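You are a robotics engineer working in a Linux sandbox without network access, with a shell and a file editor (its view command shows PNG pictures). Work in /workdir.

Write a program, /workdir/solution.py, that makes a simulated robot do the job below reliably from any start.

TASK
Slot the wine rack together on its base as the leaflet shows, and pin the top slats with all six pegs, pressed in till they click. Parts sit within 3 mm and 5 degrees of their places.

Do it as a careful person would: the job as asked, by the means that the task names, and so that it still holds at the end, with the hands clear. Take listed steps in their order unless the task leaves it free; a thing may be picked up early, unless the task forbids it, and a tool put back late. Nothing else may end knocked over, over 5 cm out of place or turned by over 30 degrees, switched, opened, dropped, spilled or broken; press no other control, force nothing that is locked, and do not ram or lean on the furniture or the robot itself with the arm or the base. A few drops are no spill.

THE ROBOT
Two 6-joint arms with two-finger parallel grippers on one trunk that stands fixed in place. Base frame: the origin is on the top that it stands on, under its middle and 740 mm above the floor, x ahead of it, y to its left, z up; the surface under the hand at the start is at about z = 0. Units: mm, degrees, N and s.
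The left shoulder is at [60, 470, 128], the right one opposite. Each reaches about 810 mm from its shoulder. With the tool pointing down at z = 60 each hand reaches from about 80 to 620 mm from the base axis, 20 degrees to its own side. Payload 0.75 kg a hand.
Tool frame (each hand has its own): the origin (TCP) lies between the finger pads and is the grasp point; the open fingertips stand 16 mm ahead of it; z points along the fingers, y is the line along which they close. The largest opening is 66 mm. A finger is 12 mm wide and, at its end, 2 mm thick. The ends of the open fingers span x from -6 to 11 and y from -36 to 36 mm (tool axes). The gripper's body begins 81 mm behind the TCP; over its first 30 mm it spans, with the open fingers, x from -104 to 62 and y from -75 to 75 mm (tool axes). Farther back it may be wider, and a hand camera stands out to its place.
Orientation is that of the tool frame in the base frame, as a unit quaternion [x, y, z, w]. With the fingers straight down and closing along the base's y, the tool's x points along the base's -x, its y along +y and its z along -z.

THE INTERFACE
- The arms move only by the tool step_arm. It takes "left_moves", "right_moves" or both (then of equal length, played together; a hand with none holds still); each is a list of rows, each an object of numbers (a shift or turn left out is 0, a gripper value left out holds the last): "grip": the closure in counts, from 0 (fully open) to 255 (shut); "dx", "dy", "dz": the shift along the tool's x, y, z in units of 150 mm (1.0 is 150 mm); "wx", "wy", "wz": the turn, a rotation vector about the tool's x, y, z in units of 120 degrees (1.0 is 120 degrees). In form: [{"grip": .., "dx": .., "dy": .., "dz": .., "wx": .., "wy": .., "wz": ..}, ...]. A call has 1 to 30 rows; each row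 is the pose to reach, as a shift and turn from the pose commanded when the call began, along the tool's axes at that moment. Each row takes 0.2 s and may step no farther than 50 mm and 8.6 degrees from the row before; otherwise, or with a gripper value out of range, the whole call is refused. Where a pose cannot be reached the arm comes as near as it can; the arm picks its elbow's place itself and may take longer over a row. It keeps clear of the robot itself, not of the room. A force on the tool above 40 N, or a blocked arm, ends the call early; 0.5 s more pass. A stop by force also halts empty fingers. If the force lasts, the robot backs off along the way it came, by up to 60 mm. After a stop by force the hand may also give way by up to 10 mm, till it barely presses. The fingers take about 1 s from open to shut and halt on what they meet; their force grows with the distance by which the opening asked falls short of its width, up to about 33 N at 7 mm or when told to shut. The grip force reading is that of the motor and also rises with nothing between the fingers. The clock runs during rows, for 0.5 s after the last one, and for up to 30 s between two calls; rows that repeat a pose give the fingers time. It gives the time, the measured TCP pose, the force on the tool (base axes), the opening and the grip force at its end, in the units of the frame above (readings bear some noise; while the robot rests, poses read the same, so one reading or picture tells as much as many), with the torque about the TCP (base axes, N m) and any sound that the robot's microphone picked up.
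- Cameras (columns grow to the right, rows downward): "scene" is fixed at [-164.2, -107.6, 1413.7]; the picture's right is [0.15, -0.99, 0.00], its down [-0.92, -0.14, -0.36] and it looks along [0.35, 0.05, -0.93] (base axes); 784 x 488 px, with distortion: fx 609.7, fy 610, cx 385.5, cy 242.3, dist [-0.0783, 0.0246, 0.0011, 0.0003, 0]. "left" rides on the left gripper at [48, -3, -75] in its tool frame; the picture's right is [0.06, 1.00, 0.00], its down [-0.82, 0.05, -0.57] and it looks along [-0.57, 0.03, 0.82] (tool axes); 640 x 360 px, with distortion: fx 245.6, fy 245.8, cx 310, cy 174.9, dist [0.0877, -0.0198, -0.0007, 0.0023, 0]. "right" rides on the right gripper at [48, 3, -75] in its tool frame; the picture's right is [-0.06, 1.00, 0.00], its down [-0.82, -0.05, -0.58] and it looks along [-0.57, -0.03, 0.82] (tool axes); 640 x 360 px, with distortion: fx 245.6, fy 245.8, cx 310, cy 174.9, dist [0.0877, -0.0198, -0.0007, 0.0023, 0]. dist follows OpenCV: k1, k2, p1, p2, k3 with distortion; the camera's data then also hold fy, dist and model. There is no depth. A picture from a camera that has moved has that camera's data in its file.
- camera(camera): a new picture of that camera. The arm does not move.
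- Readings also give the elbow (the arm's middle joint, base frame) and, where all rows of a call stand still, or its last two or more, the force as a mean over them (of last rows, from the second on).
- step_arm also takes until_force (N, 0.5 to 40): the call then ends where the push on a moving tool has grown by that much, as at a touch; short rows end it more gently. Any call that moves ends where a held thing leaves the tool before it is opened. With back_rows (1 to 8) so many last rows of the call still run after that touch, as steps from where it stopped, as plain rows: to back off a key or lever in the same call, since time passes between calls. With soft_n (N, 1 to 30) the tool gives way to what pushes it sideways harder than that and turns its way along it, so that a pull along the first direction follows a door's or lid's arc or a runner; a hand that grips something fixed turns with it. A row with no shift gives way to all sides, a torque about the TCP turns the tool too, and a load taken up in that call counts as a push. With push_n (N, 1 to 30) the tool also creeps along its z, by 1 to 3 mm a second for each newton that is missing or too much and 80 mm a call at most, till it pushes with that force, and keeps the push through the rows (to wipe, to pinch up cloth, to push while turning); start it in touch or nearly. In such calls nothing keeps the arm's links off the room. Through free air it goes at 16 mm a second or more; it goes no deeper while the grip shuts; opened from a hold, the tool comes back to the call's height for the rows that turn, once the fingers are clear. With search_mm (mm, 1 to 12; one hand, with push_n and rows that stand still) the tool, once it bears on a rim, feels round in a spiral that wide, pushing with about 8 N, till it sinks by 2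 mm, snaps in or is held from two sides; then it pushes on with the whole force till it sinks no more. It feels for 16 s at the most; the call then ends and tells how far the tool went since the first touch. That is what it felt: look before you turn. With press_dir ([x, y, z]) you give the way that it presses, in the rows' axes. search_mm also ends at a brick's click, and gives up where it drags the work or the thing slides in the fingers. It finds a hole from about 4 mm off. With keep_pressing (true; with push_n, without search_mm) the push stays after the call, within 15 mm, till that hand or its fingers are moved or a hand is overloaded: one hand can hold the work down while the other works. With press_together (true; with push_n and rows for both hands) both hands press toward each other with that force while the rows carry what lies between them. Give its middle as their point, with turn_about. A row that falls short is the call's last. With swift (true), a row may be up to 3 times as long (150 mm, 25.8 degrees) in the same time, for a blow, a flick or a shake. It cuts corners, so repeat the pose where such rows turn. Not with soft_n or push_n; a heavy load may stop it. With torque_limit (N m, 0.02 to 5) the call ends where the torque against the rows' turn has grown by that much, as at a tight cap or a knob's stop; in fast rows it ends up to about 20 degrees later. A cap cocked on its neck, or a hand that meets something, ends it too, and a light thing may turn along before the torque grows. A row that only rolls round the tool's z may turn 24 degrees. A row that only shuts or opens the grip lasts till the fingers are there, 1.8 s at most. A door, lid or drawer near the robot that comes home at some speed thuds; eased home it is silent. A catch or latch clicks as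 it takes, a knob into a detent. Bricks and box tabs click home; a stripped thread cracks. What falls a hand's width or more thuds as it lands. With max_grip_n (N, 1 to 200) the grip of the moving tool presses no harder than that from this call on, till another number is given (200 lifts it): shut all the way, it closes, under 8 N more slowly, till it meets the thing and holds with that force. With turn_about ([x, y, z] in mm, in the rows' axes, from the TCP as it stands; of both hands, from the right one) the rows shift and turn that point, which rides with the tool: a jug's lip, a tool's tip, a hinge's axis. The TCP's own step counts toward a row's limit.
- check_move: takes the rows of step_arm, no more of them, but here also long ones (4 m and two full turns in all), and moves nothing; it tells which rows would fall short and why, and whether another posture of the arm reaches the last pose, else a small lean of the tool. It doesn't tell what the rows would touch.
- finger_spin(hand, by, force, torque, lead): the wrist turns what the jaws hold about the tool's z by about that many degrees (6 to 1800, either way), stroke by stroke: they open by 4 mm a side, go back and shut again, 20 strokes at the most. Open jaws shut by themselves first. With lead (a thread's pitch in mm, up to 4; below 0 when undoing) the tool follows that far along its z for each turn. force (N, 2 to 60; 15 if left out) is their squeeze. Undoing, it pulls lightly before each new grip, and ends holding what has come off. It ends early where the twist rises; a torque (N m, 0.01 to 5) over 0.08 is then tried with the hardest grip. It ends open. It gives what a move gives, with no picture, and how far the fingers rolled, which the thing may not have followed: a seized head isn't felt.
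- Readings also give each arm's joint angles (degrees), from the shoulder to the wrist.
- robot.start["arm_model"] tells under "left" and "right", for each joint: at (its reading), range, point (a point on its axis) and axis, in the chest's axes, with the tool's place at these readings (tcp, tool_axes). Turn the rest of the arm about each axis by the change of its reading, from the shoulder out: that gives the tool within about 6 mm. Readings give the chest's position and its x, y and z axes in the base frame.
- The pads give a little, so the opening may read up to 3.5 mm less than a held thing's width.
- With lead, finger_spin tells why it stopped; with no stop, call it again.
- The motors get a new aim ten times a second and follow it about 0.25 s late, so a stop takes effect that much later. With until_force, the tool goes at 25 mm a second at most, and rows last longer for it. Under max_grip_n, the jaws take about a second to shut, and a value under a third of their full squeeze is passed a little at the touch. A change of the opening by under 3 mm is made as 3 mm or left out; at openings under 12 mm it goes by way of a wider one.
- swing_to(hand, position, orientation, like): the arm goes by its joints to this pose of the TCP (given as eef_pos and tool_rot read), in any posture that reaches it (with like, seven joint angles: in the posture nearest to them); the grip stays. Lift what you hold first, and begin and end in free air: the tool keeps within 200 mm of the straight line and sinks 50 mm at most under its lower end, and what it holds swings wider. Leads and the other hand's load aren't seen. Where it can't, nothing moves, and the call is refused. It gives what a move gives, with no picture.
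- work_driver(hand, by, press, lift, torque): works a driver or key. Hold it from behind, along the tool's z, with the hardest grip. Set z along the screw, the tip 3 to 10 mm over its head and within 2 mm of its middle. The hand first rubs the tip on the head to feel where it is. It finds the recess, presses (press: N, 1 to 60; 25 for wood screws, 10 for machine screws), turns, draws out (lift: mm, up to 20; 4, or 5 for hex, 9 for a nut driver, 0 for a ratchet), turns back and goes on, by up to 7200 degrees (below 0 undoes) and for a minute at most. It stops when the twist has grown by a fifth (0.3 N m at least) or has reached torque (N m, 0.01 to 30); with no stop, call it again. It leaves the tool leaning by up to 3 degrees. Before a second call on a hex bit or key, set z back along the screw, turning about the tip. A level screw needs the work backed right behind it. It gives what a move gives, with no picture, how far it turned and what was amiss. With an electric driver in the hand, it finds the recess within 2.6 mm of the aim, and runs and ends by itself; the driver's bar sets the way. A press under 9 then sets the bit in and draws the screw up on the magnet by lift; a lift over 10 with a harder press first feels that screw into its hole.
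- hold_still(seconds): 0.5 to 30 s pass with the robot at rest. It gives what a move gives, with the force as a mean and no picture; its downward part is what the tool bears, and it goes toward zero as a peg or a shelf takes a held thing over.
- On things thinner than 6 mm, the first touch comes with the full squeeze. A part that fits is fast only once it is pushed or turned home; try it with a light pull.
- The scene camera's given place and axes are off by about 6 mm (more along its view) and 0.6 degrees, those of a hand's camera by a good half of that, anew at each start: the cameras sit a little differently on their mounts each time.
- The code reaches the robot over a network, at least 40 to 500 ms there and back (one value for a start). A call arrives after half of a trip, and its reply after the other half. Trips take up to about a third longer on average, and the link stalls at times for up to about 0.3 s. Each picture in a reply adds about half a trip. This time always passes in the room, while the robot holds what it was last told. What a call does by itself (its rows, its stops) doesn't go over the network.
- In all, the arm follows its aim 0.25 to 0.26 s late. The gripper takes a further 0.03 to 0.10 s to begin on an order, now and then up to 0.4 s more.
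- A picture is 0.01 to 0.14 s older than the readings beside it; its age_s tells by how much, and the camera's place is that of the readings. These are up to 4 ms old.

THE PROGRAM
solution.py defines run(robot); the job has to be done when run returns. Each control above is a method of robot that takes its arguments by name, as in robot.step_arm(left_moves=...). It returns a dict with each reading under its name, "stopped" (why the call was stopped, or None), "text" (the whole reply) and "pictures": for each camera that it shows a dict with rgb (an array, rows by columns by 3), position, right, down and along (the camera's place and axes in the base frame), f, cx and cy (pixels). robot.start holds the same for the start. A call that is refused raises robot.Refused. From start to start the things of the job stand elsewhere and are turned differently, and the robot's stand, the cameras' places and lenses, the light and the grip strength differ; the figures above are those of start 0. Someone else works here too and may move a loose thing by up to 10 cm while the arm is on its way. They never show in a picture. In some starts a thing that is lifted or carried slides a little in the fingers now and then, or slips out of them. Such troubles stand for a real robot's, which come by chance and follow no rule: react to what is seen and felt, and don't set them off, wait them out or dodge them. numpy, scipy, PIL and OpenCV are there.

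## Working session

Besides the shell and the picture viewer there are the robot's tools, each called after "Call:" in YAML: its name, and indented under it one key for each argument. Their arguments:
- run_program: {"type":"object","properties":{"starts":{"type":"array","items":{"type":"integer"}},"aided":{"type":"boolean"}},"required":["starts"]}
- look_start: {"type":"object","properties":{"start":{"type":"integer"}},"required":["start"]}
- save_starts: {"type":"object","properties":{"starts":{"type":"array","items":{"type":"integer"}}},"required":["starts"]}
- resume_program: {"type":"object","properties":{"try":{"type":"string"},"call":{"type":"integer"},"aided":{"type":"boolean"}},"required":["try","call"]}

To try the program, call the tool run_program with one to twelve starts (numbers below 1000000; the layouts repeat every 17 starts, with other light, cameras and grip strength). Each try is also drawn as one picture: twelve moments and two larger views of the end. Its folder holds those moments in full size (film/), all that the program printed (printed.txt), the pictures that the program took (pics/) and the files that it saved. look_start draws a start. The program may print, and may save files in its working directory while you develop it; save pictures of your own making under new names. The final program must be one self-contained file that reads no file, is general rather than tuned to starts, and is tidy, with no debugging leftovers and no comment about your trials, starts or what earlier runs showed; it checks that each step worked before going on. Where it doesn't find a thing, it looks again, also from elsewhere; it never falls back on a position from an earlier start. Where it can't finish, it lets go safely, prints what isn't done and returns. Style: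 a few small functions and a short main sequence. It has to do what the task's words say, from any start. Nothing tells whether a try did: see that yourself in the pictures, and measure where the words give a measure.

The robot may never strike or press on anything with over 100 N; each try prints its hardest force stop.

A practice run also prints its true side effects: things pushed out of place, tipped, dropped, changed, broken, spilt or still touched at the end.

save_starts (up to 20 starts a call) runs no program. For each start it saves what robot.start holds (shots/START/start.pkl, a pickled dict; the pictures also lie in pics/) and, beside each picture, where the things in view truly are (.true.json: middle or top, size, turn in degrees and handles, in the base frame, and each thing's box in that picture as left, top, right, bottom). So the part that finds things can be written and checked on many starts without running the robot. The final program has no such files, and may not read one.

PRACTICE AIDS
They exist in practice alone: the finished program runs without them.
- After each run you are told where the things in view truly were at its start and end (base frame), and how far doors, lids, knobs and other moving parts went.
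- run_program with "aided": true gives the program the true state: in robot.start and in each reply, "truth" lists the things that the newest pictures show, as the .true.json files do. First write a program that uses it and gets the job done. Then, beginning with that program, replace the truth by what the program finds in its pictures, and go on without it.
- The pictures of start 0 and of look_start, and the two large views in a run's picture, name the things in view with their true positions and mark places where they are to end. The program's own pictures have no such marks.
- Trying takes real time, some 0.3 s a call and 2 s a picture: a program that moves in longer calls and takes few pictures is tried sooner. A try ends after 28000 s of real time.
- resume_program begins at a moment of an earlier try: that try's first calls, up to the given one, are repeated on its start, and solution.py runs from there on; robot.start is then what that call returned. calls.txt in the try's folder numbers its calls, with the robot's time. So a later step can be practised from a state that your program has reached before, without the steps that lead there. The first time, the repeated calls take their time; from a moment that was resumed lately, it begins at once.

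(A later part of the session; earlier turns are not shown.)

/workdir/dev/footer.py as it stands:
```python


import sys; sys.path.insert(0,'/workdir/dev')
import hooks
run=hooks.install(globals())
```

```bash
cd /workdir; wc -l src/*.py dev/hooks.py dev/footer.py; cat dev/cfg.json
```

```text
   85 src/a_math.py
  137 src/b_shapes.py
  141 src/c_arm.py
  259 src/d_vision.py
  281 src/e_find.py
  189 src/f_plan.py
  128 src/g_rack.py
  151 src/h_robot.py
  194 src/i_job.py
  117 dev/hooks.py
    5 dev/footer.py
 1687 total
{"carries":4}
```

```bash
cd /workdir; cat src/a_math.py src/b_shapes.py src/c_arm.py
```

```text
"""Builds the wine rack: rails, notched boards, rails, drilled boards, slats, pegs.

All lengths are in mm and all angles in degrees. Poses are 4 x 4 matrices in the base frame.
"""
import copy

import cv2
import numpy as np
from scipy.sparse.csgraph import dijkstra
from scipy.spatial import ConvexHull
from scipy.spatial.transform import Rotation

cv2.setNumThreads(1)


class Trouble(Exception):
    """A step did not work out."""


class NoWay(Trouble):
    """An arm cannot get to where it is wanted."""


# ---------------------------------------------------------------- poses

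def shift(x=0.0, y=0.0, z=0.0):
    T = np.zeros(np.broadcast(x, y, z).shape + (4, 4)) + np.eye(4)
    T[..., 0, 3], T[..., 1, 3], T[..., 2, 3] = x, y, z
    return T


def turn(axis, degrees):
    a = np.radians(degrees)
    i, j = {'x': (1, 2), 'y': (2, 0), 'z': (0, 1)}[axis]
    T = np.zeros(np.shape(a) + (4, 4)) + np.eye(4)
    T[..., i, i] = T[..., j, j] = np.cos(a)
    T[..., j, i], T[..., i, j] = np.sin(a), -np.sin(a)
    return T


def inverse(T):
    out = np.zeros_like(T) + np.eye(4)
    out[..., :3, :3] = np.swapaxes(T[..., :3, :3], -1, -2)
    out[..., :3, 3:] = -out[..., :3, :3] @ T[..., :3, 3:]
    return out


def apply(T, points):
    return points @ T[:3, :3].T + T[:3, 3]


def twist(v):
    """The pose for a shift and a rotation vector."""
    T = shift(v[..., 0], v[..., 1], v[..., 2])
    T[..., :3, :3] = Rotation.from_rotvec(v[..., 3:], degrees=True).as_matrix()
    return T


def untwist(T):
    return np.concatenate([T[..., :3, 3], Rotation.from_matrix(T[..., :3, :3]).as_rotvec(degrees=True)], -1)


def carry_over(T):
    """Maps a small twist in the parent's axes to the same motion in the axes of T."""
    R = T[:3, :3].T
    return np.block([[R, np.radians(R @ np.cross(np.eye(3), T[:3, 3]).T)], [np.zeros((3, 3)), R]])


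def norm(v):
    return np.sqrt((v * v).sum(-1))


def unit(v):
    return v / (norm(v)[..., None] + 1e-12)


def pointing(x, y, z, heading=0.0, lean=0.0, spin=0.0):
    """A tool pose with the fingers down, leaning towards a heading."""
    return shift(x, y, z) @ turn('z', heading) @ turn('y', 180 - np.asarray(lean)) @ turn('z', spin)


def combinations(*ranges):
    return [a.ravel() for a in np.meshgrid(*ranges, indexing='ij')]


# ---------------------------------------------------------------- shapes
# An edge sample is a row of: point, tangent, the normals of its two faces, length.

class Hull:
    """A convex solid."""

    def __init__(self, corners):
        corners = np.array(corners, float)
        self.planes = np.unique(ConvexHull(corners).equations.round(4), axis=0)
        self.corners, self.low, self.high, self.T = corners, corners.min(0), corners.max(0), np.eye(4)

    def distance(self, points):
        return (points @ self.planes[:, :3].T + self.planes[:, 3]).max(-1)


class Prism:
    """An anticlockwise outline in x and z, swept along y."""

    def __init__(self, outline, thickness, T=np.eye(4)):
        flat = np.array(outline, float)
        self.corners, self.half, self.T = np.insert(flat, 1, 0, axis=1), thickness / 2, T
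        self.low, self.high = self.corners.min(0) - [0, self.half, 0], self.corners.max(0) + [0, self.half, 0]
        mask = np.zeros(np.ceil(np.ptp(flat, axis=0)[::-1] * 2).astype(int) + 9, np.uint8)
        cv2.fillPoly(mask, [np.round(((flat - flat.min(0)) * 2 + 4) * 16).astype(np.int32)], 1, shift=4)
        outside, inside = (cv2.distanceTransform(m, cv2.DIST_L2, 5) for m in (1 - mask, mask))
        self.field = (outside - inside + mask) / 2

    def distance(self, points):
        nearest = np.clip(points, self.low, self.high)
        cell = ((nearest - self.low) * 2 + 4.5).astype(int)
        flat = self.field[cell[..., 2], cell[..., 0]] + norm((points - nearest)[..., ::2])
        return np.maximum(flat, np.abs(points[..., 1]) - self.half)

    def edges(self, step):
        sides = np.roll(self.corners, -1, 0) - self.corners
        across = np.array([0, 1.0, 0])
        normals, rows = np.cross(across, unit(sides)), []
        for k, (corner, side) in enumerate(zip(self.corners, sides)):
            for face in (across, -across):
                rows += line_samples(corner + self.half * face, side, normals[k], face, step)
            rows += line_samples(corner - self.half * across, 2 * self.half * across, normals[k], normals[k - 1], step)
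        rows = np.array(rows)
        rows[:, :12] = (rows[:, :12].reshape(-1, 3) @ self.T[:3, :3].T).reshape(-1, 12)
        rows[:, :3] += self.T[:3, 3]
        return rows


def line_samples(start, run, normal, other_normal, step):
    count = max(1, round(norm(run) / step))
    return [np.r_[start + run * (k + 0.5) / count, unit(run), normal, other_normal, norm(run) / count]
            for k in range(count)]


def lathe_edges(profile, x=0.0, y=0.0, sides=20):
    """Edges of a profile of (radius, z) turned about a vertical axis."""
    points = np.insert(np.array(profile, float), 1, 0, axis=1)
    runs = np.diff(points, axis=0)
    normals, rows = np.cross([0, 1.0, 0], unit(runs)), []
    for k in range(sides):
        R, before, after = (turn('z', 360 * (k + d) / sides)[:3, :3] for d in (0, -0.5, 0.5))
        for i in range(1, len(runs)):
            rows.append(np.r_[R @ points[i], R[:, 1], R @ normals[i - 1], R @ normals[i],
                              2 * np.pi * points[i, 0] / sides])
            if runs[i, 2] > 0:
                rows += line_samples(R @ points[i], R @ runs[i], before @ normals[i], after @ normals[i], 2.5)
    return np.array(rows) + np.r_[x, y, np.zeros(11)]


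def hole_edges(x, y, z, radius):
    return lathe_edges([(radius + 1, z), (radius, z), (radius, z - 1)], x, y, 14)


def round_hull(profile):
    return Hull([(r * np.cos(a), r * np.sin(a), z) for r, z in profile for a in np.arange(12) * np.pi / 6])


def box_hull(low, high):
    return Hull(np.stack(combinations(*zip(low, high)), 1))


def notch(x, width=16.0, depth=8.0):
    """A chamfered cut, as (x, depth) from right to left."""
    half = [(width / 2 + 2, 0), (width / 2, 2), (width / 2, depth)]
    return [(x + a, d) for a, d in half] + [(x - a, d) for a, d in half[::-1]]


def scallop(x, radius=38.4, depth=18.1):
    angles = np.linspace(1, -1, 9) * np.arccos(1 - depth / radius)
    return list(zip(x + radius * np.sin(angles), depth - radius + radius * np.cos(angles)))


def plank(length, height, thickness, top=(), bottom=(), T=np.eye(4)):
    half = length / 2
    outline = [(-half, 0)] + [(-x, d) for x, d in bottom] + [(half, 0), (half, height)]
    return Prism(outline + [(x, height - d) for x, d in top] + [(-half, height)], thickness, T)


LIGHT, DARK, BARE = range(3)
HALF_SPAN, RAIL_GAP, SLAT_PITCH = 105.0, 58.0, 56.0


class Kind:
    """What the parts of one sort share: shape, colour, and how they rest on the table."""

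    def __init__(self, name, colour, wood, extra_edges=(), rest=np.eye(4), backing=()):
        self.name, self.colour, self.wood, self.solids, self.rest = name, colour, wood, [*wood, *backing], rest
        self.edges = np.vstack([s.edges(5.0) for s in wood if isinstance(s, Prism)] + list(extra_edges))
        self.points = np.vstack([self.edges[::2, :3]] + [solid.corners for solid in backing])
        self.low, self.high = self.edges[:, :3].min(0), self.edges[:, :3].max(0)
        self.middle = (self.low + self.high) / 2
        self.inner_points = np.vstack([self.points, (self.points + self.middle) / 2])


def distance_to(solids, points):
    return np.min([solid.distance(apply(inverse(solid.T), points)) for solid in solids], 0)


BOARD_CUTS = notch(RAIL_GAP) + notch(-RAIL_GAP)
RAIL_CUTS = notch(HALF_SPAN) + scallop(44) + scallop(-44) + notch(-HALF_SPAN)
GROOVES = [p for k in (1, 0, -1) for p in notch(k * SLAT_PITCH, 40.6, 3)]
PEG_SHAFT, PEG_HEAD = [(2.5, 0), (4, 5), (4, 28)], [(8, 28), (8, 38)]

BASE = Kind('base', LIGHT, [plank(195, 15.5, 160)] + [
    plank(170, 36, 15, BOARD_CUTS, T=shift(x) @ turn('z', 90)) for x in (-HALF_SPAN, HALF_SPAN)])
RAIL = Kind('rail', DARK, [plank(250, 56, 15, RAIL_CUTS, RAIL_CUTS)])
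NOTCHED = Kind('notched board', LIGHT, [plank(170, 76, 15, BOARD_CUTS, BOARD_CUTS)])
DRILLED = Kind('drilled board', LIGHT, [plank(170, 76, 15, GROOVES, BOARD_CUTS)],
               [hole_edges(k * SLAT_PITCH, 0, 73, 4.0) for k in (-1, 0, 1)])
SLAT = Kind('slat', DARK, [plank(250, 12, 40)], [hole_edges(x, 0, 12, 4.3) for x in (-HALF_SPAN, HALF_SPAN)])
PEG = Kind('peg', LIGHT, [round_hull(PEG_SHAFT), round_hull(PEG_HEAD)],
           [lathe_edges([(0, 0)] + PEG_SHAFT + PEG_HEAD + [(0, 38)])], rest=shift(-18.7, 0, 3.0) @ turn('y', 80))
HOLDER = Kind('peg holder', LIGHT, [plank(124, 22, 68)])
# The leaflet is known by its dark drawing of the rack from above.
LEAFLET = Kind('leaflet', DARK, [plank(101, 64, 6, T=turn('x', -30) @ shift(0, 2.5, 16))],
               backing=[Hull([(x, y, z) for x in (-312, 109) for y, z in ((0, 0), (153, 266), (195, 0))])])


# ---------------------------------------------------------------- arms

UPPER_ARM, ELBOW_OFFSET, FOREARM, HAND = 300.0, 60.0, 300.0, 199.7
JOINT_AXES = (2, 1, 1, 2, 1, 2)
LOWEST = np.array([-150, -75, 15, -170, 12, -170.0])
HIGHEST = np.array([150, 69, 170, 170, 123, 170.0])
OPEN = 66.0
# A joint comes to rest SAG beyond its command, and friction holds it back by STICK.
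SAG = np.array([0, 1.05, 0.3, 0, 0.08, 0])
STICK = np.array([0.14, 0.85, 0.5, 0.15, 0.22, 0.13])

FINGER_CORNERS = [(side * x, y, z) for side in (-1, 1) for x, y, z in (
    (5.5, 0, 16), (5.5, 2, 16), (15.5, 26, -34), (24, 28, -48), (31, 0, -57), (24, 28, -60), (20, 35, -81), (18, 0, -81))]
FINGERS = [Hull(np.array(FINGER_CORNERS) * [1, side, 1]) for side in (1, -1)]
LINK_BOXES = [
    (0, (-55, -60, -70), (55, 60, 30)),
    (1, (-20, -25, 0), (20, 25, 300)),
    (2, (-80, -55, -25), (25, 55, 60)),
    (2, (-20, -28, 60), (20, 28, 170)),
    (3, (-28, -35, -130), (28, 35, 22)),
    (4, (-28, -34, -12), (45, 34, 70)),
    (5, (-35, -25, -132), (25, 25, -105)),
    (5, (-22, -76, -108), (22, 76, -78)),
    (5, (22, -10, -88), (61, 10, -66)),
    (5, (-105, -24, -140), (-35, 24, -88))]
LINKS = [(frame, box_hull(low, high)) for frame, low, high in LINK_BOXES]


def chain(q):
    """The six link frames, seen from the shoulder; the last is the tool."""
    F = [turn('z', q[..., 0])]
    F.append(F[-1] @ turn('y', q[..., 1]))
    F.append(F[-1] @ shift(ELBOW_OFFSET, 0, UPPER_ARM) @ turn('y', q[..., 2]))
    F.append(F[-1] @ shift(0, 0, FOREARM) @ turn('z', q[..., 3]))
    F.append(F[-1] @ turn('y', q[..., 4]))
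    F.append(F[-1] @ turn('z', q[..., 5]) @ shift(0, 0, HAND))
    return F


def unchain(T):
    """Joint angles for tool poses seen from the shoulder; NaN where they are too far."""
    wrist = T[..., :3, 3] - HAND * T[..., :3, 2]
    upper, kink = np.hypot(UPPER_ARM, ELBOW_OFFSET), np.arctan2(ELBOW_OFFSET, UPPER_ARM)
    cosine = (norm(wrist) ** 2 - upper ** 2 - FOREARM ** 2) / (2 * upper * FOREARM)
    bend = np.arccos(np.where(np.abs(cosine) <= 1, cosine, np.nan))
    raised = (np.arctan2(norm(wrist[..., :2]), wrist[..., 2]) - kink
              - np.arctan2(FOREARM * np.sin(bend), upper + FOREARM * np.cos(bend)))
    waist, shoulder, elbow = np.degrees([np.arctan2(wrist[..., 1], wrist[..., 0]), raised, bend + kink])
    M = inverse(turn('z', waist) @ turn('y', shoulder + elbow)) @ T
    hand = np.degrees([np.arctan2(M[..., 1, 2], M[..., 0, 2]), np.arccos(np.clip(M[..., 2, 2], -1, 1)),
                       np.arctan2(M[..., 2, 1], -M[..., 2, 0])])
    return np.stack([waist, shoulder, elbow, *hand], -1)


def picture_pose(picture):
    T = shift(*picture['position'])
    T[:3, :3] = Rotation.from_matrix(np.array([picture[k] for k in ('right', 'down', 'along')]).T).as_matrix()
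    return T


class Arm:
    """One arm with its camera, and what has been learnt about its true geometry."""
    DOUBT = np.r_[[3.0] * 6, 5, 5, 5, 0.4, 0.4, 0.01, 3, 3, 5, 0.5, 0.5, 0.5]

    def __init__(self, name, side, start):
        self.name, self.side = name, side
        self.shoulder = self.root = shift(60, 470 * side, 128)
        self.offset = np.zeros(6)
        self.read(start)
        self.given_mount = self.mount = inverse(self.as_read(self.q)) @ picture_pose(start['pictures'][name])
        self.command, self.bias, self.strain = self.q, np.zeros(6), np.zeros(6)
        self.load = self.grip = None

    def read(self, reply):
        T = shift(*reply[self.name + '_eef_pos'])
        T[:3, :3] = Rotation.from_quat(reply[self.name + '_tool_rot']).as_matrix()
        self.q = unchain(inverse(self.shoulder) @ T)
        self.width = reply[self.name + '_width']

    def as_read(self, q):
        return self.shoulder @ chain(q)[5]

    def frames(self, q):
        return [self.root @ F for F in chain(q + self.offset)]

    def pose(self):
        return self.frames(self.q)[5]

    def solve(self, T):
        """The joint readings that truly put the tool at T; NaN where it cannot get."""
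        q = unchain(inverse(self.root) @ T) - self.offset
        return np.where(np.all((q > LOWEST) & (q < HIGHEST), -1)[..., None], q, np.nan)

    def commands_for(self, postures):
        """The joint commands that make the arm pass through these postures in spite of sag and friction."""
        strains = []
        for step in np.diff(np.vstack([self.q, postures]), axis=0):
            self.strain = np.clip(self.strain + step / 0.03, -1, 1)
            strains.append(self.strain)
        return postures - SAG - self.bias + STICK * np.array(strains)

    def parked(self):
        return unchain(inverse(self.shoulder) @ pointing(270, 440 * self.side, 310, -60 * self.side, 5))

    def solids(self, q):
        F = self.frames(q)
        fingers = [(hull, F[5] @ shift(0, side * self.width / 2)) for hull, side in zip(FINGERS, (1, -1))]
        return fingers + [(hull, F[k]) for k, hull in LINKS]

    def posture_at(self, picture):
        return unchain(inverse(self.shoulder) @ picture_pose(picture) @ inverse(self.given_mount))

    def camera(self, q):
        """The camera's pose, and how it changes with the unknowns."""
        F = self.frames(q)
        T = F[5] @ self.mount
        joints = [carry_over(inverse(f) @ T)[:, 3 + axis] for f, axis in zip(F, JOINT_AXES)]
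        return T, np.c_[np.array(joints).T, carry_over(inverse(self.root) @ T), np.eye(6)]

    def nudge(self, step):
        self.offset = self.offset + step[:6]
        self.root, self.mount = self.root @ twist(step[6:12]), self.mount @ twist(step[12:])


class SceneCamera:
    DOUBT = np.array([6, 6, 12, 0.6, 0.6, 0.6])
    name = 'scene'

    def __init__(self, start):
        self.T = picture_pose(start['pictures']['scene'])

    def posture_at(self, picture):
        return None

    def camera(self, q):
        return self.T, np.eye(6)

    def nudge(self, step):
        self.T = self.T @ twist(step)
```

```bash
cd /workdir; cat src/h_robot.py src/i_job.py dev/hooks.py dev/footer.py
```

```text
# ---------------------------------------------------------------- moving and looking

def efforts(postures):
    """For each step of a path, the share of the longest row that it takes."""
    T = chain(postures)[5]
    steps = untwist(inverse(T[:-1]) @ T[1:])
    return np.maximum(norm(steps[:, :3]) / 49, norm(steps[:, 3:]) / 8.4)


def resample(values, marks, wanted):
    return np.array([np.interp(wanted, marks, column) for column in values.T]).T


def spread_rows(paths, pace):
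    """Equally many postures along each path, closer together at both ends."""
    paths = [np.vstack([between(a, b, 4.0) for a, b in zip(path, path[1:])]) for path in paths]
    marks = [np.r_[0, np.cumsum(efforts(path) + 1e-6)] for path in paths]
    counts = np.arange(1, int(max(mark[-1] for mark in marks) / pace) + 4)
    progress = np.cumsum(np.minimum(np.minimum(counts, counts[::-1]), 3))
    return [resample(path, mark, mark[-1] * progress / progress[-1]) for path, mark in zip(paths, marks)]


class Rig:
    """The robot, driven by the true geometry that the scene holds."""

    def __init__(self, robot):
        self.robot, self.scene, self.last_sight = robot, Scene(robot.start), {}
        self.arms = self.scene.arms

    def call(self, control, **arguments):
        try:
            reply = getattr(self.robot, control)(**arguments)
        except self.robot.Refused as refusal:
            raise Trouble(str(refusal))
        for arm in self.arms:
            arm.read(reply)
            if arm.load and arm.load.T is not None:
                arm.load.T = arm.pose() @ arm.grip
        return reply

    def swing(self, arm, command):
        """Goes to a posture by its joints; this also makes sure of what the arm is commanded to."""
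        T = arm.as_read(command)
        self.call('swing_to', hand=arm.name, position=T[:3, 3].tolist(),
                  orientation=Rotation.from_matrix(T[:3, :3]).as_quat().tolist())
        arm.command = command

    def play(self, commands, **limits):
        """Sends joint commands as rows; gives the last reply."""
        paths = {arm: np.vstack([arm.command, rows]) for arm, rows in commands.items()}
        pieces = np.ceil(np.max([efforts(path) for path in paths.values()], 0) + 1e-6).astype(int)
        wanted = np.concatenate([k + np.arange(1, n + 1) / n for k, n in enumerate(pieces)])
        for chunk in np.array_split(wanted, 1 + len(wanted) // 25):
            moves = {}
            for arm, path in paths.items():
                rows = resample(path, np.arange(len(path)), chunk)
                steps = untwist(inverse(arm.as_read(arm.command)) @ arm.as_read(rows)) / np.repeat([150, 120], 3)
                moves[arm.name + '_moves'] = [dict(zip(('dx', 'dy', 'dz', 'wx', 'wy', 'wz'), s)) for s in steps.tolist()]
                arm.command = rows[-1]
            reply = self.call('step_arm', **moves, **limits)
            if reply['stopped']:
                for arm in paths:
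                    arm.command = arm.q - SAG - arm.bias
                raise Trouble('stopped: %s' % reply['stopped'])
        return reply

    def glide(self, paths, pace=0.7, free=True):
        """Takes arms along paths of postures. What is left over in free air is made up for from then on."""
        rows = spread_rows([np.vstack([arm.q, path]) for arm, path in paths.items()], pace)
        reply = self.play({arm: arm.commands_for(postures) for arm, postures in zip(paths, rows)})
        for arm, postures in zip(paths, rows):
            arm.bias = np.clip(arm.bias + free * (arm.q - postures[-1]), -2, 2)
        return reply

    def travel(self, arm, posture):
        scene = self.scene
        self.glide({arm: route(arm, posture, scene.room(arm, scene.solids(), scene.other(arm).q))[1:]})

    def park(self, arm):
        if np.abs(arm.q - arm.parked()).max() > 3:
            self.travel(arm, arm.parked())

    def straight(self, arm, T, pace=0.2, free=True):
        here = arm.pose()
        path = arm.solve(here @ twist(np.linspace(0, 1, 7)[1:, None] * untwist(inverse(here) @ T)))
        if np.isnan(path).any():
            raise NoWay('out of reach of the %s arm' % arm.name)
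        return self.glide({arm: path}, pace, free)

    def settle(self, arm, T, within=0.6):
        """Brings the tool to T, as exactly as the joints allow."""
        for _ in range(4):
            if norm(untwist(inverse(T) @ arm.pose()) * [1, 1, 1, 1.5, 1.5, 1.5]) < within:
                break
            self.straight(arm, T)

    def open_to(self, arm, width):
        if abs(width - arm.width) > 1.5 or not width:
            counts = round(float(np.clip((OPEN - width) / 0.26, 0, 255))) if width else 255
            self.call('step_arm', **{arm.name + '_moves': [{'grip': counts}]})

    def pictures(self, *owners):
        sights = []
        for owner in owners:
            picture = self.call_camera(owner.name)
            sights.append(Sight(owner, picture, self.arms))
            self.last_sight[owner] = sights[-1]
            if self.scene.table_colour:
                sights[-1].classify(self.scene.table_colour[owner])
        return sights

    def call_camera(self, name):
        return self.robot.camera(camera=name)['pictures'][name]

    def look(self, *owners, doubtful=()):
        """Brings the scene up to date with new pictures."""
        traces = self.scene.follow(self.pictures(*owners), doubtful)
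        for arm in self.arms:
            if arm.load and arm.load.T is not None:
                arm.grip = inverse(arm.pose()) @ arm.load.T
        return traces

    def watch(self, arm, point, distance, part=None, keep_out=()):
        """Brings this arm's camera to where it has a good view of the point, or of the part there."""
        scene, other = self.scene, self.scene.other(arm)
        heading, lean, far, spin = combinations(np.arange(0, 360, 15.0), (25, 40, 52, 64, 76), (1, 1.25, 1.6), (0, 180))
        eyes = pointing(*point, heading, lean, spin) @ shift(0, 0, -distance * far) @ turn('y', 18)
        q = arm.solve(eyes @ shift(*-arm.mount[:3, 3]))
        able = np.flatnonzero(np.minimum(q - LOWEST, HIGHEST - q).min(1) > 4)
        room = scene.room(arm, scene.solids() + list(keep_out) + (other.load.solids() if other.load else []), other.q)
        able = able[room.gaps(bodies(arm, q[able], OPEN), 30.0) >= 30]
        crossing = norm(np.cross(unit(eyes[:, :3, 3] - point), unit(other.camera(other.q)[0][:3, 3] - point)))
        worth = (0.4 + crossing) / far * np.sin(np.radians(lean)) ** 0.3 - norm((q - arm.q) * LEVERS) / 5000
        able = able[np.argsort(-worth[able])][:24]
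        if part:
            worth[able] *= [self.view_of(part, arm, q[k]) * far[k] + 1 for k in able]
        self.open_to(arm, OPEN)
        for k in able[np.argsort(-worth[able])][:4]:
            try:
                return self.glide({arm: route(arm, q[k], room)[1:]})
            except NoWay:
                continue

    def view_of(self, part, arm, q):
        """How much of the part's edges the arm's camera would see from this posture."""
        sight = copy.copy(self.last_sight[arm])
        sight.q, sight.postures = q, [(a, q if a is arm else a.q) for a in self.arms]
        sight.nudge(np.zeros(6))
        return agreement(self.scene.traces([sight], [part]))[1]


# ---------------------------------------------------------------- the steps of the job

# Places to look from, for the left arm: x, y, z, heading, lean and spin. The right arm mirrors them.
SURVEY = [(300, 260, 310, -40, 5, 0), (300, 210, 310, -50, 5, 0), (360, 290, 300, -90, 20, 0),
          (440, 230, 290, -10, 25, 0), (340, 340, 310, 0, 3, 0), (190, 250, 310, 0, -3, 0), (230, 220, 290, -140, 10, 0),
          (310, 420, 310, -90, 0, 0), (330, 450, 300, 70, 5, 0), (400, 300, 280, -25, 15, 172)]


def survey_posture(arm, place):
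    return unchain(inverse(arm.shoulder) @ pointing(*np.multiply(place, [1, arm.side, 1, arm.side, 1, arm.side])))


def survey(rig):
    """Looks over the table from many sides, learns the arms' true geometry and finds the parts."""
    scene = rig.scene
    sights = rig.pictures(scene.overview, *rig.arms)
    for arm in rig.arms:
        rig.swing(arm, survey_posture(arm, SURVEY[0]))
    for k, place in enumerate(SURVEY[1:]):
        rig.glide({arm: survey_posture(arm, place) for arm in rig.arms})
        sights += rig.pictures(*rig.arms, *[scene.overview] * (k in (4, 7)))
    rig.glide({arm: arm.parked() for arm in rig.arms})
    scene.learn_colours(sights)
    scene.find_base(sights)
    if scene.base.T is None:
        raise Trouble('the base was not found')
    scene.find(sights)


def find_missing(rig):
    """Looks for missing parts, from ever more sides."""
    scene, sights = rig.scene, []
    for point in [None, (350, 250), (350, -250), (520, -50), (170, 0), (250, 480), (300, -480)]:
        if len(scene.known()) == len(scene.parts):
            return
        for arm in rig.arms:
            rig.park(arm)
        if point:
            for arm in rig.arms:
                rig.watch(arm, np.r_[point, 20], 330)
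        sights = sights[-9:] + rig.pictures(scene.overview, *rig.arms)
        scene.find(sights)


def holding(arm):
    thickness = HOLDS[arm.load.kind].thickness
    return arm.load.T is not None and (arm.width > 3 if arm.load.kind is PEG else -5 < arm.width - thickness < 2)


def check_hold(arm):
    if not holding(arm):
        raise Trouble('the %s is not in the hand' % arm.load.kind.name)


def fetch(rig, plan):
    """Takes the part and lifts it."""
    scene, arm, part = rig.scene, plan.arm, plan.part
    rig.park(scene.other(arm))
    rig.open_to(arm, plan.opening)
    rig.travel(arm, arm.solve(backed_off(part.T @ plan.tool)))
    known, before = len(scene.known()), part.middle()
    scene.slide([part], 1.0)
    rig.look(arm, scene.overview)
    if len(scene.known()) < known or norm(part.middle() - before) > 8:
        raise Trouble('something has been moved')
    rig.settle(arm, backed_off(part.T @ plan.tool), 1.5)
    rig.straight(arm, shift(0, 0, 1) @ part.T @ plan.tool)
    rig.settle(arm, part.T @ plan.tool, 1.0)
    rig.open_to(arm, 0)
    arm.load, arm.grip, part.slot = part, inverse(arm.pose()) @ part.T, None
    arm.grip[1, 3] -= apply(arm.grip, plan.tool[:3, 3])[1]
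    check_hold(arm)
    rig.straight(arm, lifted(arm.pose()))
    check_hold(arm)


def look_at_load(rig, arm, *owners, doubt=1.0):
    """Measures how the part sits in the fingers."""
    turning = 4.0 if arm.load.kind is PEG else 1.0
    rig.scene.belief.loosen([arm.load], doubt * np.array([1.5, 0.6, 1.5, 0.5 * turning, 1.5 * turning, 0.5 * turning]),
                            arm.pose())
    rig.look(arm, *owners, doubtful=[arm.load] * (doubt > 0.5))
    check_hold(arm)


def let_go(rig, arm, opening):
    rig.open_to(arm, opening)
    arm.load = None
    rig.straight(arm, backed_off(arm.pose()))


def put_down(rig, plan):
    """Sets the held part on the table."""
    scene, arm, part = rig.scene, plan.arm, plan.part
    rig.travel(arm, arm.solve(lifted(plan.goal @ inverse(arm.grip))))
    if part.kind is not PEG:
        look_at_load(rig, arm)
    check_hold(arm)
    tool = plan.goal @ inverse(arm.grip)
    rig.settle(arm, shift(0, 0, 6) @ tool, 1.0)
    rig.straight(arm, shift(0, 0, -0.7) @ tool, 0.06, free=False)
    let_go(rig, arm, plan.opening)
    scene.set_down(part, plan.goal, 4.0 if part.kind is PEG else 2.0)
    rig.look(arm, doubtful=[part])


def seat(rig, plan):
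    """Lowers the held part into its slot while both cameras watch, and lets go once it is in."""
    scene, arm, part = rig.scene, plan.arm, plan.part
    other, in_slot = scene.other(arm), inverse(scene.base.T @ plan.slot) @ plan.goal
    entry = 25.0 if part.kind is PEG else 12.0

    def tool(height):
        return shift(0, 0, height) @ fitted_slot(scene, part.kind, plan.slot) @ in_slot @ inverse(arm.grip)

    rig.travel(arm, arm.solve(tool(30)))
    check_hold(arm)
    rig.watch(other, part.middle() - [0, 0, 20], 150 if part.kind is PEG else 240, part,
              arm.solids(arm.solve(tool(0))) + arm.solids(arm.solve(backed_off(tool(0)))))
    for _ in range(3):
        look_at_load(rig, arm, other)
        rig.settle(arm, tool(entry + 2), 1.0)
        look_at_load(rig, arm, other, doubt=0.3)
        rig.settle(arm, tool(entry))
        rig.straight(arm, tool(-1.5), 0.06, free=False)
        look_at_load(rig, arm, other)
        if misfit(scene, part, plan.slot)[2] < 2 + 2 * PEG_PROUD * (part.kind is PEG):
            break
        rig.straight(arm, shift(0, 0, 20) @ arm.pose())
    else:
        raise Trouble('the %s does not go in' % part.kind.name)
    part.slot = plan.slot
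    let_go(rig, arm, HOLDS[part.kind].thickness + 8)
    scene.belief.loosen([part], np.array([1, 1, 1.5, 1, 1, 0.5]), part.T)
    rig.look(arm, other)
    if part.T is None:
        raise Trouble('the %s is gone' % part.kind.name)
    part.home = bool(np.all(misfit(scene, part, plan.slot) < (3, 3, 2))) or part.kind is PEG


def recover(rig):
    """Gets both hands empty and into free air."""
    for arm in rig.arms:
        if arm.load and not holding(arm):
            arm.load.T, arm.load = None, None
        if arm.load:
            raise Trouble('still holding')


def carry_out(rig, plan):
    try:
        fetch(rig, plan)
        (put_down if plan.slot is None else seat)(rig, plan)
    except Trouble as trouble:
        print('Trying again:', trouble)
        recover(rig)
    find_missing(rig)


def clear_the_way(rig):
    """Moves the parts that the growing rack would hide."""
    for part in rig.scene.loose():
        plan = part.T is not None and plan_clearing(rig.scene, part)
        if plan:
            carry_out(rig, plan)


def fill(rig, kind, slots):
    """Puts a part of this kind into each of the slots."""
    scene = rig.scene
    for _ in range(3 * len(slots) + 4):
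        free = [slot for slot in slots if not any(part.home and part.slot is slot for part in scene.parts)]
        parts = [part for part in scene.loose() if part.kind is kind]
        plan = free and parts and plan_carry(scene, parts, free)
        if not plan:
            break
        carry_out(rig, plan)
    if free:
        raise Trouble('%d of the places for a %s could not be filled' % (len(free), kind.name))


def run(robot):
    rig = Rig(robot)
    try:
        survey(rig)
        find_missing(rig)
        for kind, slots in STAGES:
            if kind is not PEG:
                clear_the_way(rig)
            fill(rig, kind, slots)
    except Trouble as trouble:
        print('Not done:', trouble)
    for arm in rig.arms:
        rig.park(arm)
"""Development logging round the real program."""
import os,sys,time,pickle,json,traceback,copyreg
import numpy as np,cv2
np.set_printoptions(precision=1,suppress=True,linewidth=200)
def install(G):
    cfg=json.load(open('/workdir/dev/cfg.json'))
    st=dict(calls=0,clock=0,looks=0,rig=None);f=[None];data=[]
    def log(*a):
        if f[0] is None: f[0]=open('log.txt','a')
        print('[%d %.0fs]'%(st['calls'],st['clock']),*a,file=f[0],flush=True)
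    G['log']=log;G['ST']=st
    Rig,Scene=G['Rig'],G['Scene'];inverse,untwist,agreement,apply=G['inverse'],G['untwist'],G['agreement'],G['apply']
    def name(p): return '%s%d'%(p.kind.name[0],st['rig'].scene.parts.index(p))
    def wrap(owner,key,before=None,after=None):
        d=owner if isinstance(owner,dict) else None
        orig=d[key] if d else getattr(owner,key)
        def w(*a,**k):
            m=before(*a,**k) if before else None
            r=orig(*a,**k)
            if after: after(r,m,*a,**k)
            return r
        if d: d[key]=w
        else: setattr(owner,key,w)
    class Proxy:
        def __init__(s,robot): s.r=robot;s.start=robot.start;s.Refused=robot.Refused
        def __getattr__(s,n):
            def w(**k):
                try: r=getattr(s.r,n)(**k)
                except s.Refused as e: log('REFUSED',n,e);raise
                st['calls']+=1
                if 'clock' in r: st['clock']=r['clock']
                if r.get('stopped'): log('STOP',r['stopped'],r['text'][:400])
                extra=[l for l in r.get('text','').split('\n') if any(w in l.lower() for w in ('click','thud','sound','short','crack','heard'))]
                if extra: log('TEXT',extra)
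                if r.get('truth'): st['truth']=r['truth']
                return r
            return w
    def after_call(r,m,rig,control,**k):
        data.append(dict(n=st['calls'],control=control,moved=[a for a in k if 'moves' in a],arms=[dict(q=a.q,c=a.command,strain=a.strain,bias=a.bias,w=a.width,load=a.load and a.load.kind.name,F=r[a.name+'_force'],M=r[a.name+'_torque']) for a in rig.arms]))
    wrap(Rig,'call',None,after_call)
    def after_straight(r,m,rig,arm,T,pace=.2,free=True):
        P=arm.pose();log('  straight',arm.name[0],'d',T[:3,3]-m[:3,3],'err',P[:3,3]-T[:3,3],untwist(inverse(T)@P)[3:],'F',np.array(r[arm.name+'_force']),'' if free else 'CONTACT')
    wrap(Rig,'straight',lambda rig,arm,*a,**k:arm.pose(),after_straight)
    wrap(Rig,'travel',None,lambda r,m,rig,arm,q:log('  travel',arm.name[0],arm.pose()[:3,3],'err',arm.pose()[:3,3]-arm.frames(q)[5][:3,3]))
    wrap(Rig,'open_to',None,lambda r,m,rig,arm,w:log('  grip',arm.name[0],w,'->',arm.width))
    def draw(s,traces):
        im=np.clip(s.image,0,255).astype(np.uint8)[...,::-1];im=cv2.resize(im,None,fx=2,fy=2,interpolation=cv2.INTER_CUBIC)
        for t in traces:
            if t.sight is s:
                t.place();e,c=t.match(1)
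                for u,a,b in zip(t.at,e,c): cv2.circle(im,tuple(np.round(u*2+.5).astype(int)),1,(0,255,0) if abs(a)<1 and b>.15 else (255,0,0),-1)
        return im
    def before_look(rig,*o,**k): return {p:p.T for p in rig.scene.known()},[a.grip for a in rig.arms]
    def after_look(tr,m,rig,*o,**k):
        S=rig.scene;out=[]
        for p,T in m[0].items():
            sh,am=agreement(tr,p)
            if p.T is None: out.append('%s LOST(%.2f/%d)'%(name(p),sh,am));continue
            d=p.middle()-apply(T,p.kind.middle)
            if np.abs(d).max()>.8 or (sh<.5 and am>25) or any(a.load is p for a in rig.arms): out.append('%s %s %.2f/%d'%(name(p),d,sh,am))
        for a,g in zip(rig.arms,m[1]):
            if a.load and a.load.T is not None: out.append('inhand %s'%untwist(a.grip@st['plan'].tool))
        p=st.get('plan')
        if p and p.slot is not None and p.part.T is not None:
            ft=apply(inverse(G['fitted_slot'](S,p.part.kind,p.slot))@p.part.T,G['FEET'][p.part.kind]);ft=ft[np.argsort(ft[:,0])]-G['FEET'][p.part.kind]
            if np.abs(ft).max()<50: out.append('feet %s'%ft.ravel())
        sights=list(dict.fromkeys(t.sight for t in tr))
        log('  look',' '.join('%s:%.2f'%(s.owner.name[0],agreement([t for t in tr if t.sight is s])[0]) for s in sights),'|',' ; '.join(out))
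        os.makedirs('ov',exist_ok=True)
        if cfg.get('overlays',True):
            for s in sights: cv2.imwrite('ov/%04d_%s.jpg'%(st['calls'],s.owner.name),draw(s,tr),[cv2.IMWRITE_JPEG_QUALITY,85])
    wrap(Rig,'look',before_look,after_look)
    wrap(Rig,'watch',None,lambda r,m,rig,arm,*a,**k:log('  watch',arm.name[0],arm.pose()[:3,3],'NONE' if r is None else ''))
    wrap(Scene,'chase',lambda S,p,s:log('  chase',name(p)))
    wrap(Scene,'find',lambda S,s:[p for p in S.parts if p.T is None],lambda r,m,S,s:log('find',' '.join('%s%s'%(name(p),'?' if p.T is None else p.middle()[:2].round().astype(int)) for p in m)))
    KINDS={k.name:k for k in G.values() if isinstance(k,G['Kind'])};SLOTS=[T for _,s in G['STAGES'] for T in s]
    def snapshot(rig):
        S=rig.scene;os.makedirs('snap',exist_ok=True)
        plain=lambda o:{k:v for k,v in vars(o).items() if isinstance(v,(np.ndarray,float,int,bool,str,type(None)))}
        pickle.dump(dict(parts=[dict(plain(p),kind=p.kind.name,slot=None if p.slot is None else [k for k,T in enumerate(SLOTS) if T is p.slot][0]) for p in S.parts],
            arms=[plain(a) for a in S.arms],overview=S.overview.T,P=S.belief.P,colours=[S.table_colour[o] for o in (*S.arms,S.overview)],start=st['start']),open('snap/%04d.pkl'%st['calls'],'wb'))
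    def reload(path,robot):
        d=pickle.load(open(path,'rb'));st['start']=robot.start=d['start'];rig=Rig(robot);S=rig.scene
        for p,v in zip(S.parts,d['parts']): vars(p).update(v,kind=KINDS[v['kind']],slot=None if v['slot'] is None else SLOTS[v['slot']])
        for a,v in zip(S.arms,d['arms']): vars(a).update(v)
        S.overview.T,S.belief.P=d['overview'],d['P'];S.table_colour=dict(zip((*S.arms,S.overview),d['colours']));st['calls']=int(path[-8:-4])
        return rig
    G['reload_snapshot']=reload
    def before_carry(rig,p):
        st['plan']=p;snapshot(rig)
        log('CARRY',p.arm.name,name(p.part),p.part.middle(),'->',apply(p.goal,p.part.kind.middle),'relay' if p.slot is None else 'slot','cost %.1f'%p.cost,'lean %.0f/%.0f'%tuple(np.degrees(np.arccos(-(T@p.tool)[2,2])) for T in (p.part.T,p.goal)),'at',p.tool[:3,3],'cpu %.0f'%time.process_time())
        if cfg.get('stop_at')==p.part.kind.name and p.slot is not None: raise KeyboardInterrupt
    def after_carry(r,m,rig,p):
        st['plan']=None;st['n']=st.get('n',0)+1
        if st['n']>=cfg.get('carries',999): snapshot(rig);raise KeyboardInterrupt
    wrap(G,'carry_out',before_carry,after_carry)
    def prn(*a,**k): log('PRINT',*a);print('[%d]'%st['calls'],*[str(x)[:110] for x in a])
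    G['print']=prn
    main=G['run']
    def run(robot):
        robot=Proxy(robot)
        if cfg.get('resume'):
            rig=reload(cfg['resume'],robot);G['Rig']=lambda r:rig;st['rig']=rig
            G['survey']=lambda rig:rig.pictures(*rig.arms)
        else:
            st['start']={k:v for k,v in robot.start.items() if k!='pictures'};st['start']['pictures']={c:{k:v for k,v in p.items() if k!='rgb'} for c,p in robot.start['pictures'].items()}
            wrap(Rig,'__init__',lambda rig,r:st.update(rig=rig))
        try:
            if cfg.get('script'): exec(open(cfg['script']).read(),dict(G,rig=st['rig'],robot=robot,snapshot=snapshot))
            else: main(robot)
        except KeyboardInterrupt: pass
        except Exception: log(traceback.format_exc());print(traceback.format_exc()[-500:])
        finally:
            pickle.dump(data,open('data.pkl','wb'));print('calls',st['calls'],'clock',st['clock'],'cpu %.0f'%time.process_time())
            if st['rig'] and st['rig'].scene.table_colour:
                S=st['rig'].scene;print('home',' '.join(name(p) for p in S.parts if p.home))
    return run


import sys; sys.path.insert(0,'/workdir/dev')
import hooks
run=hooks.install(globals())
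```

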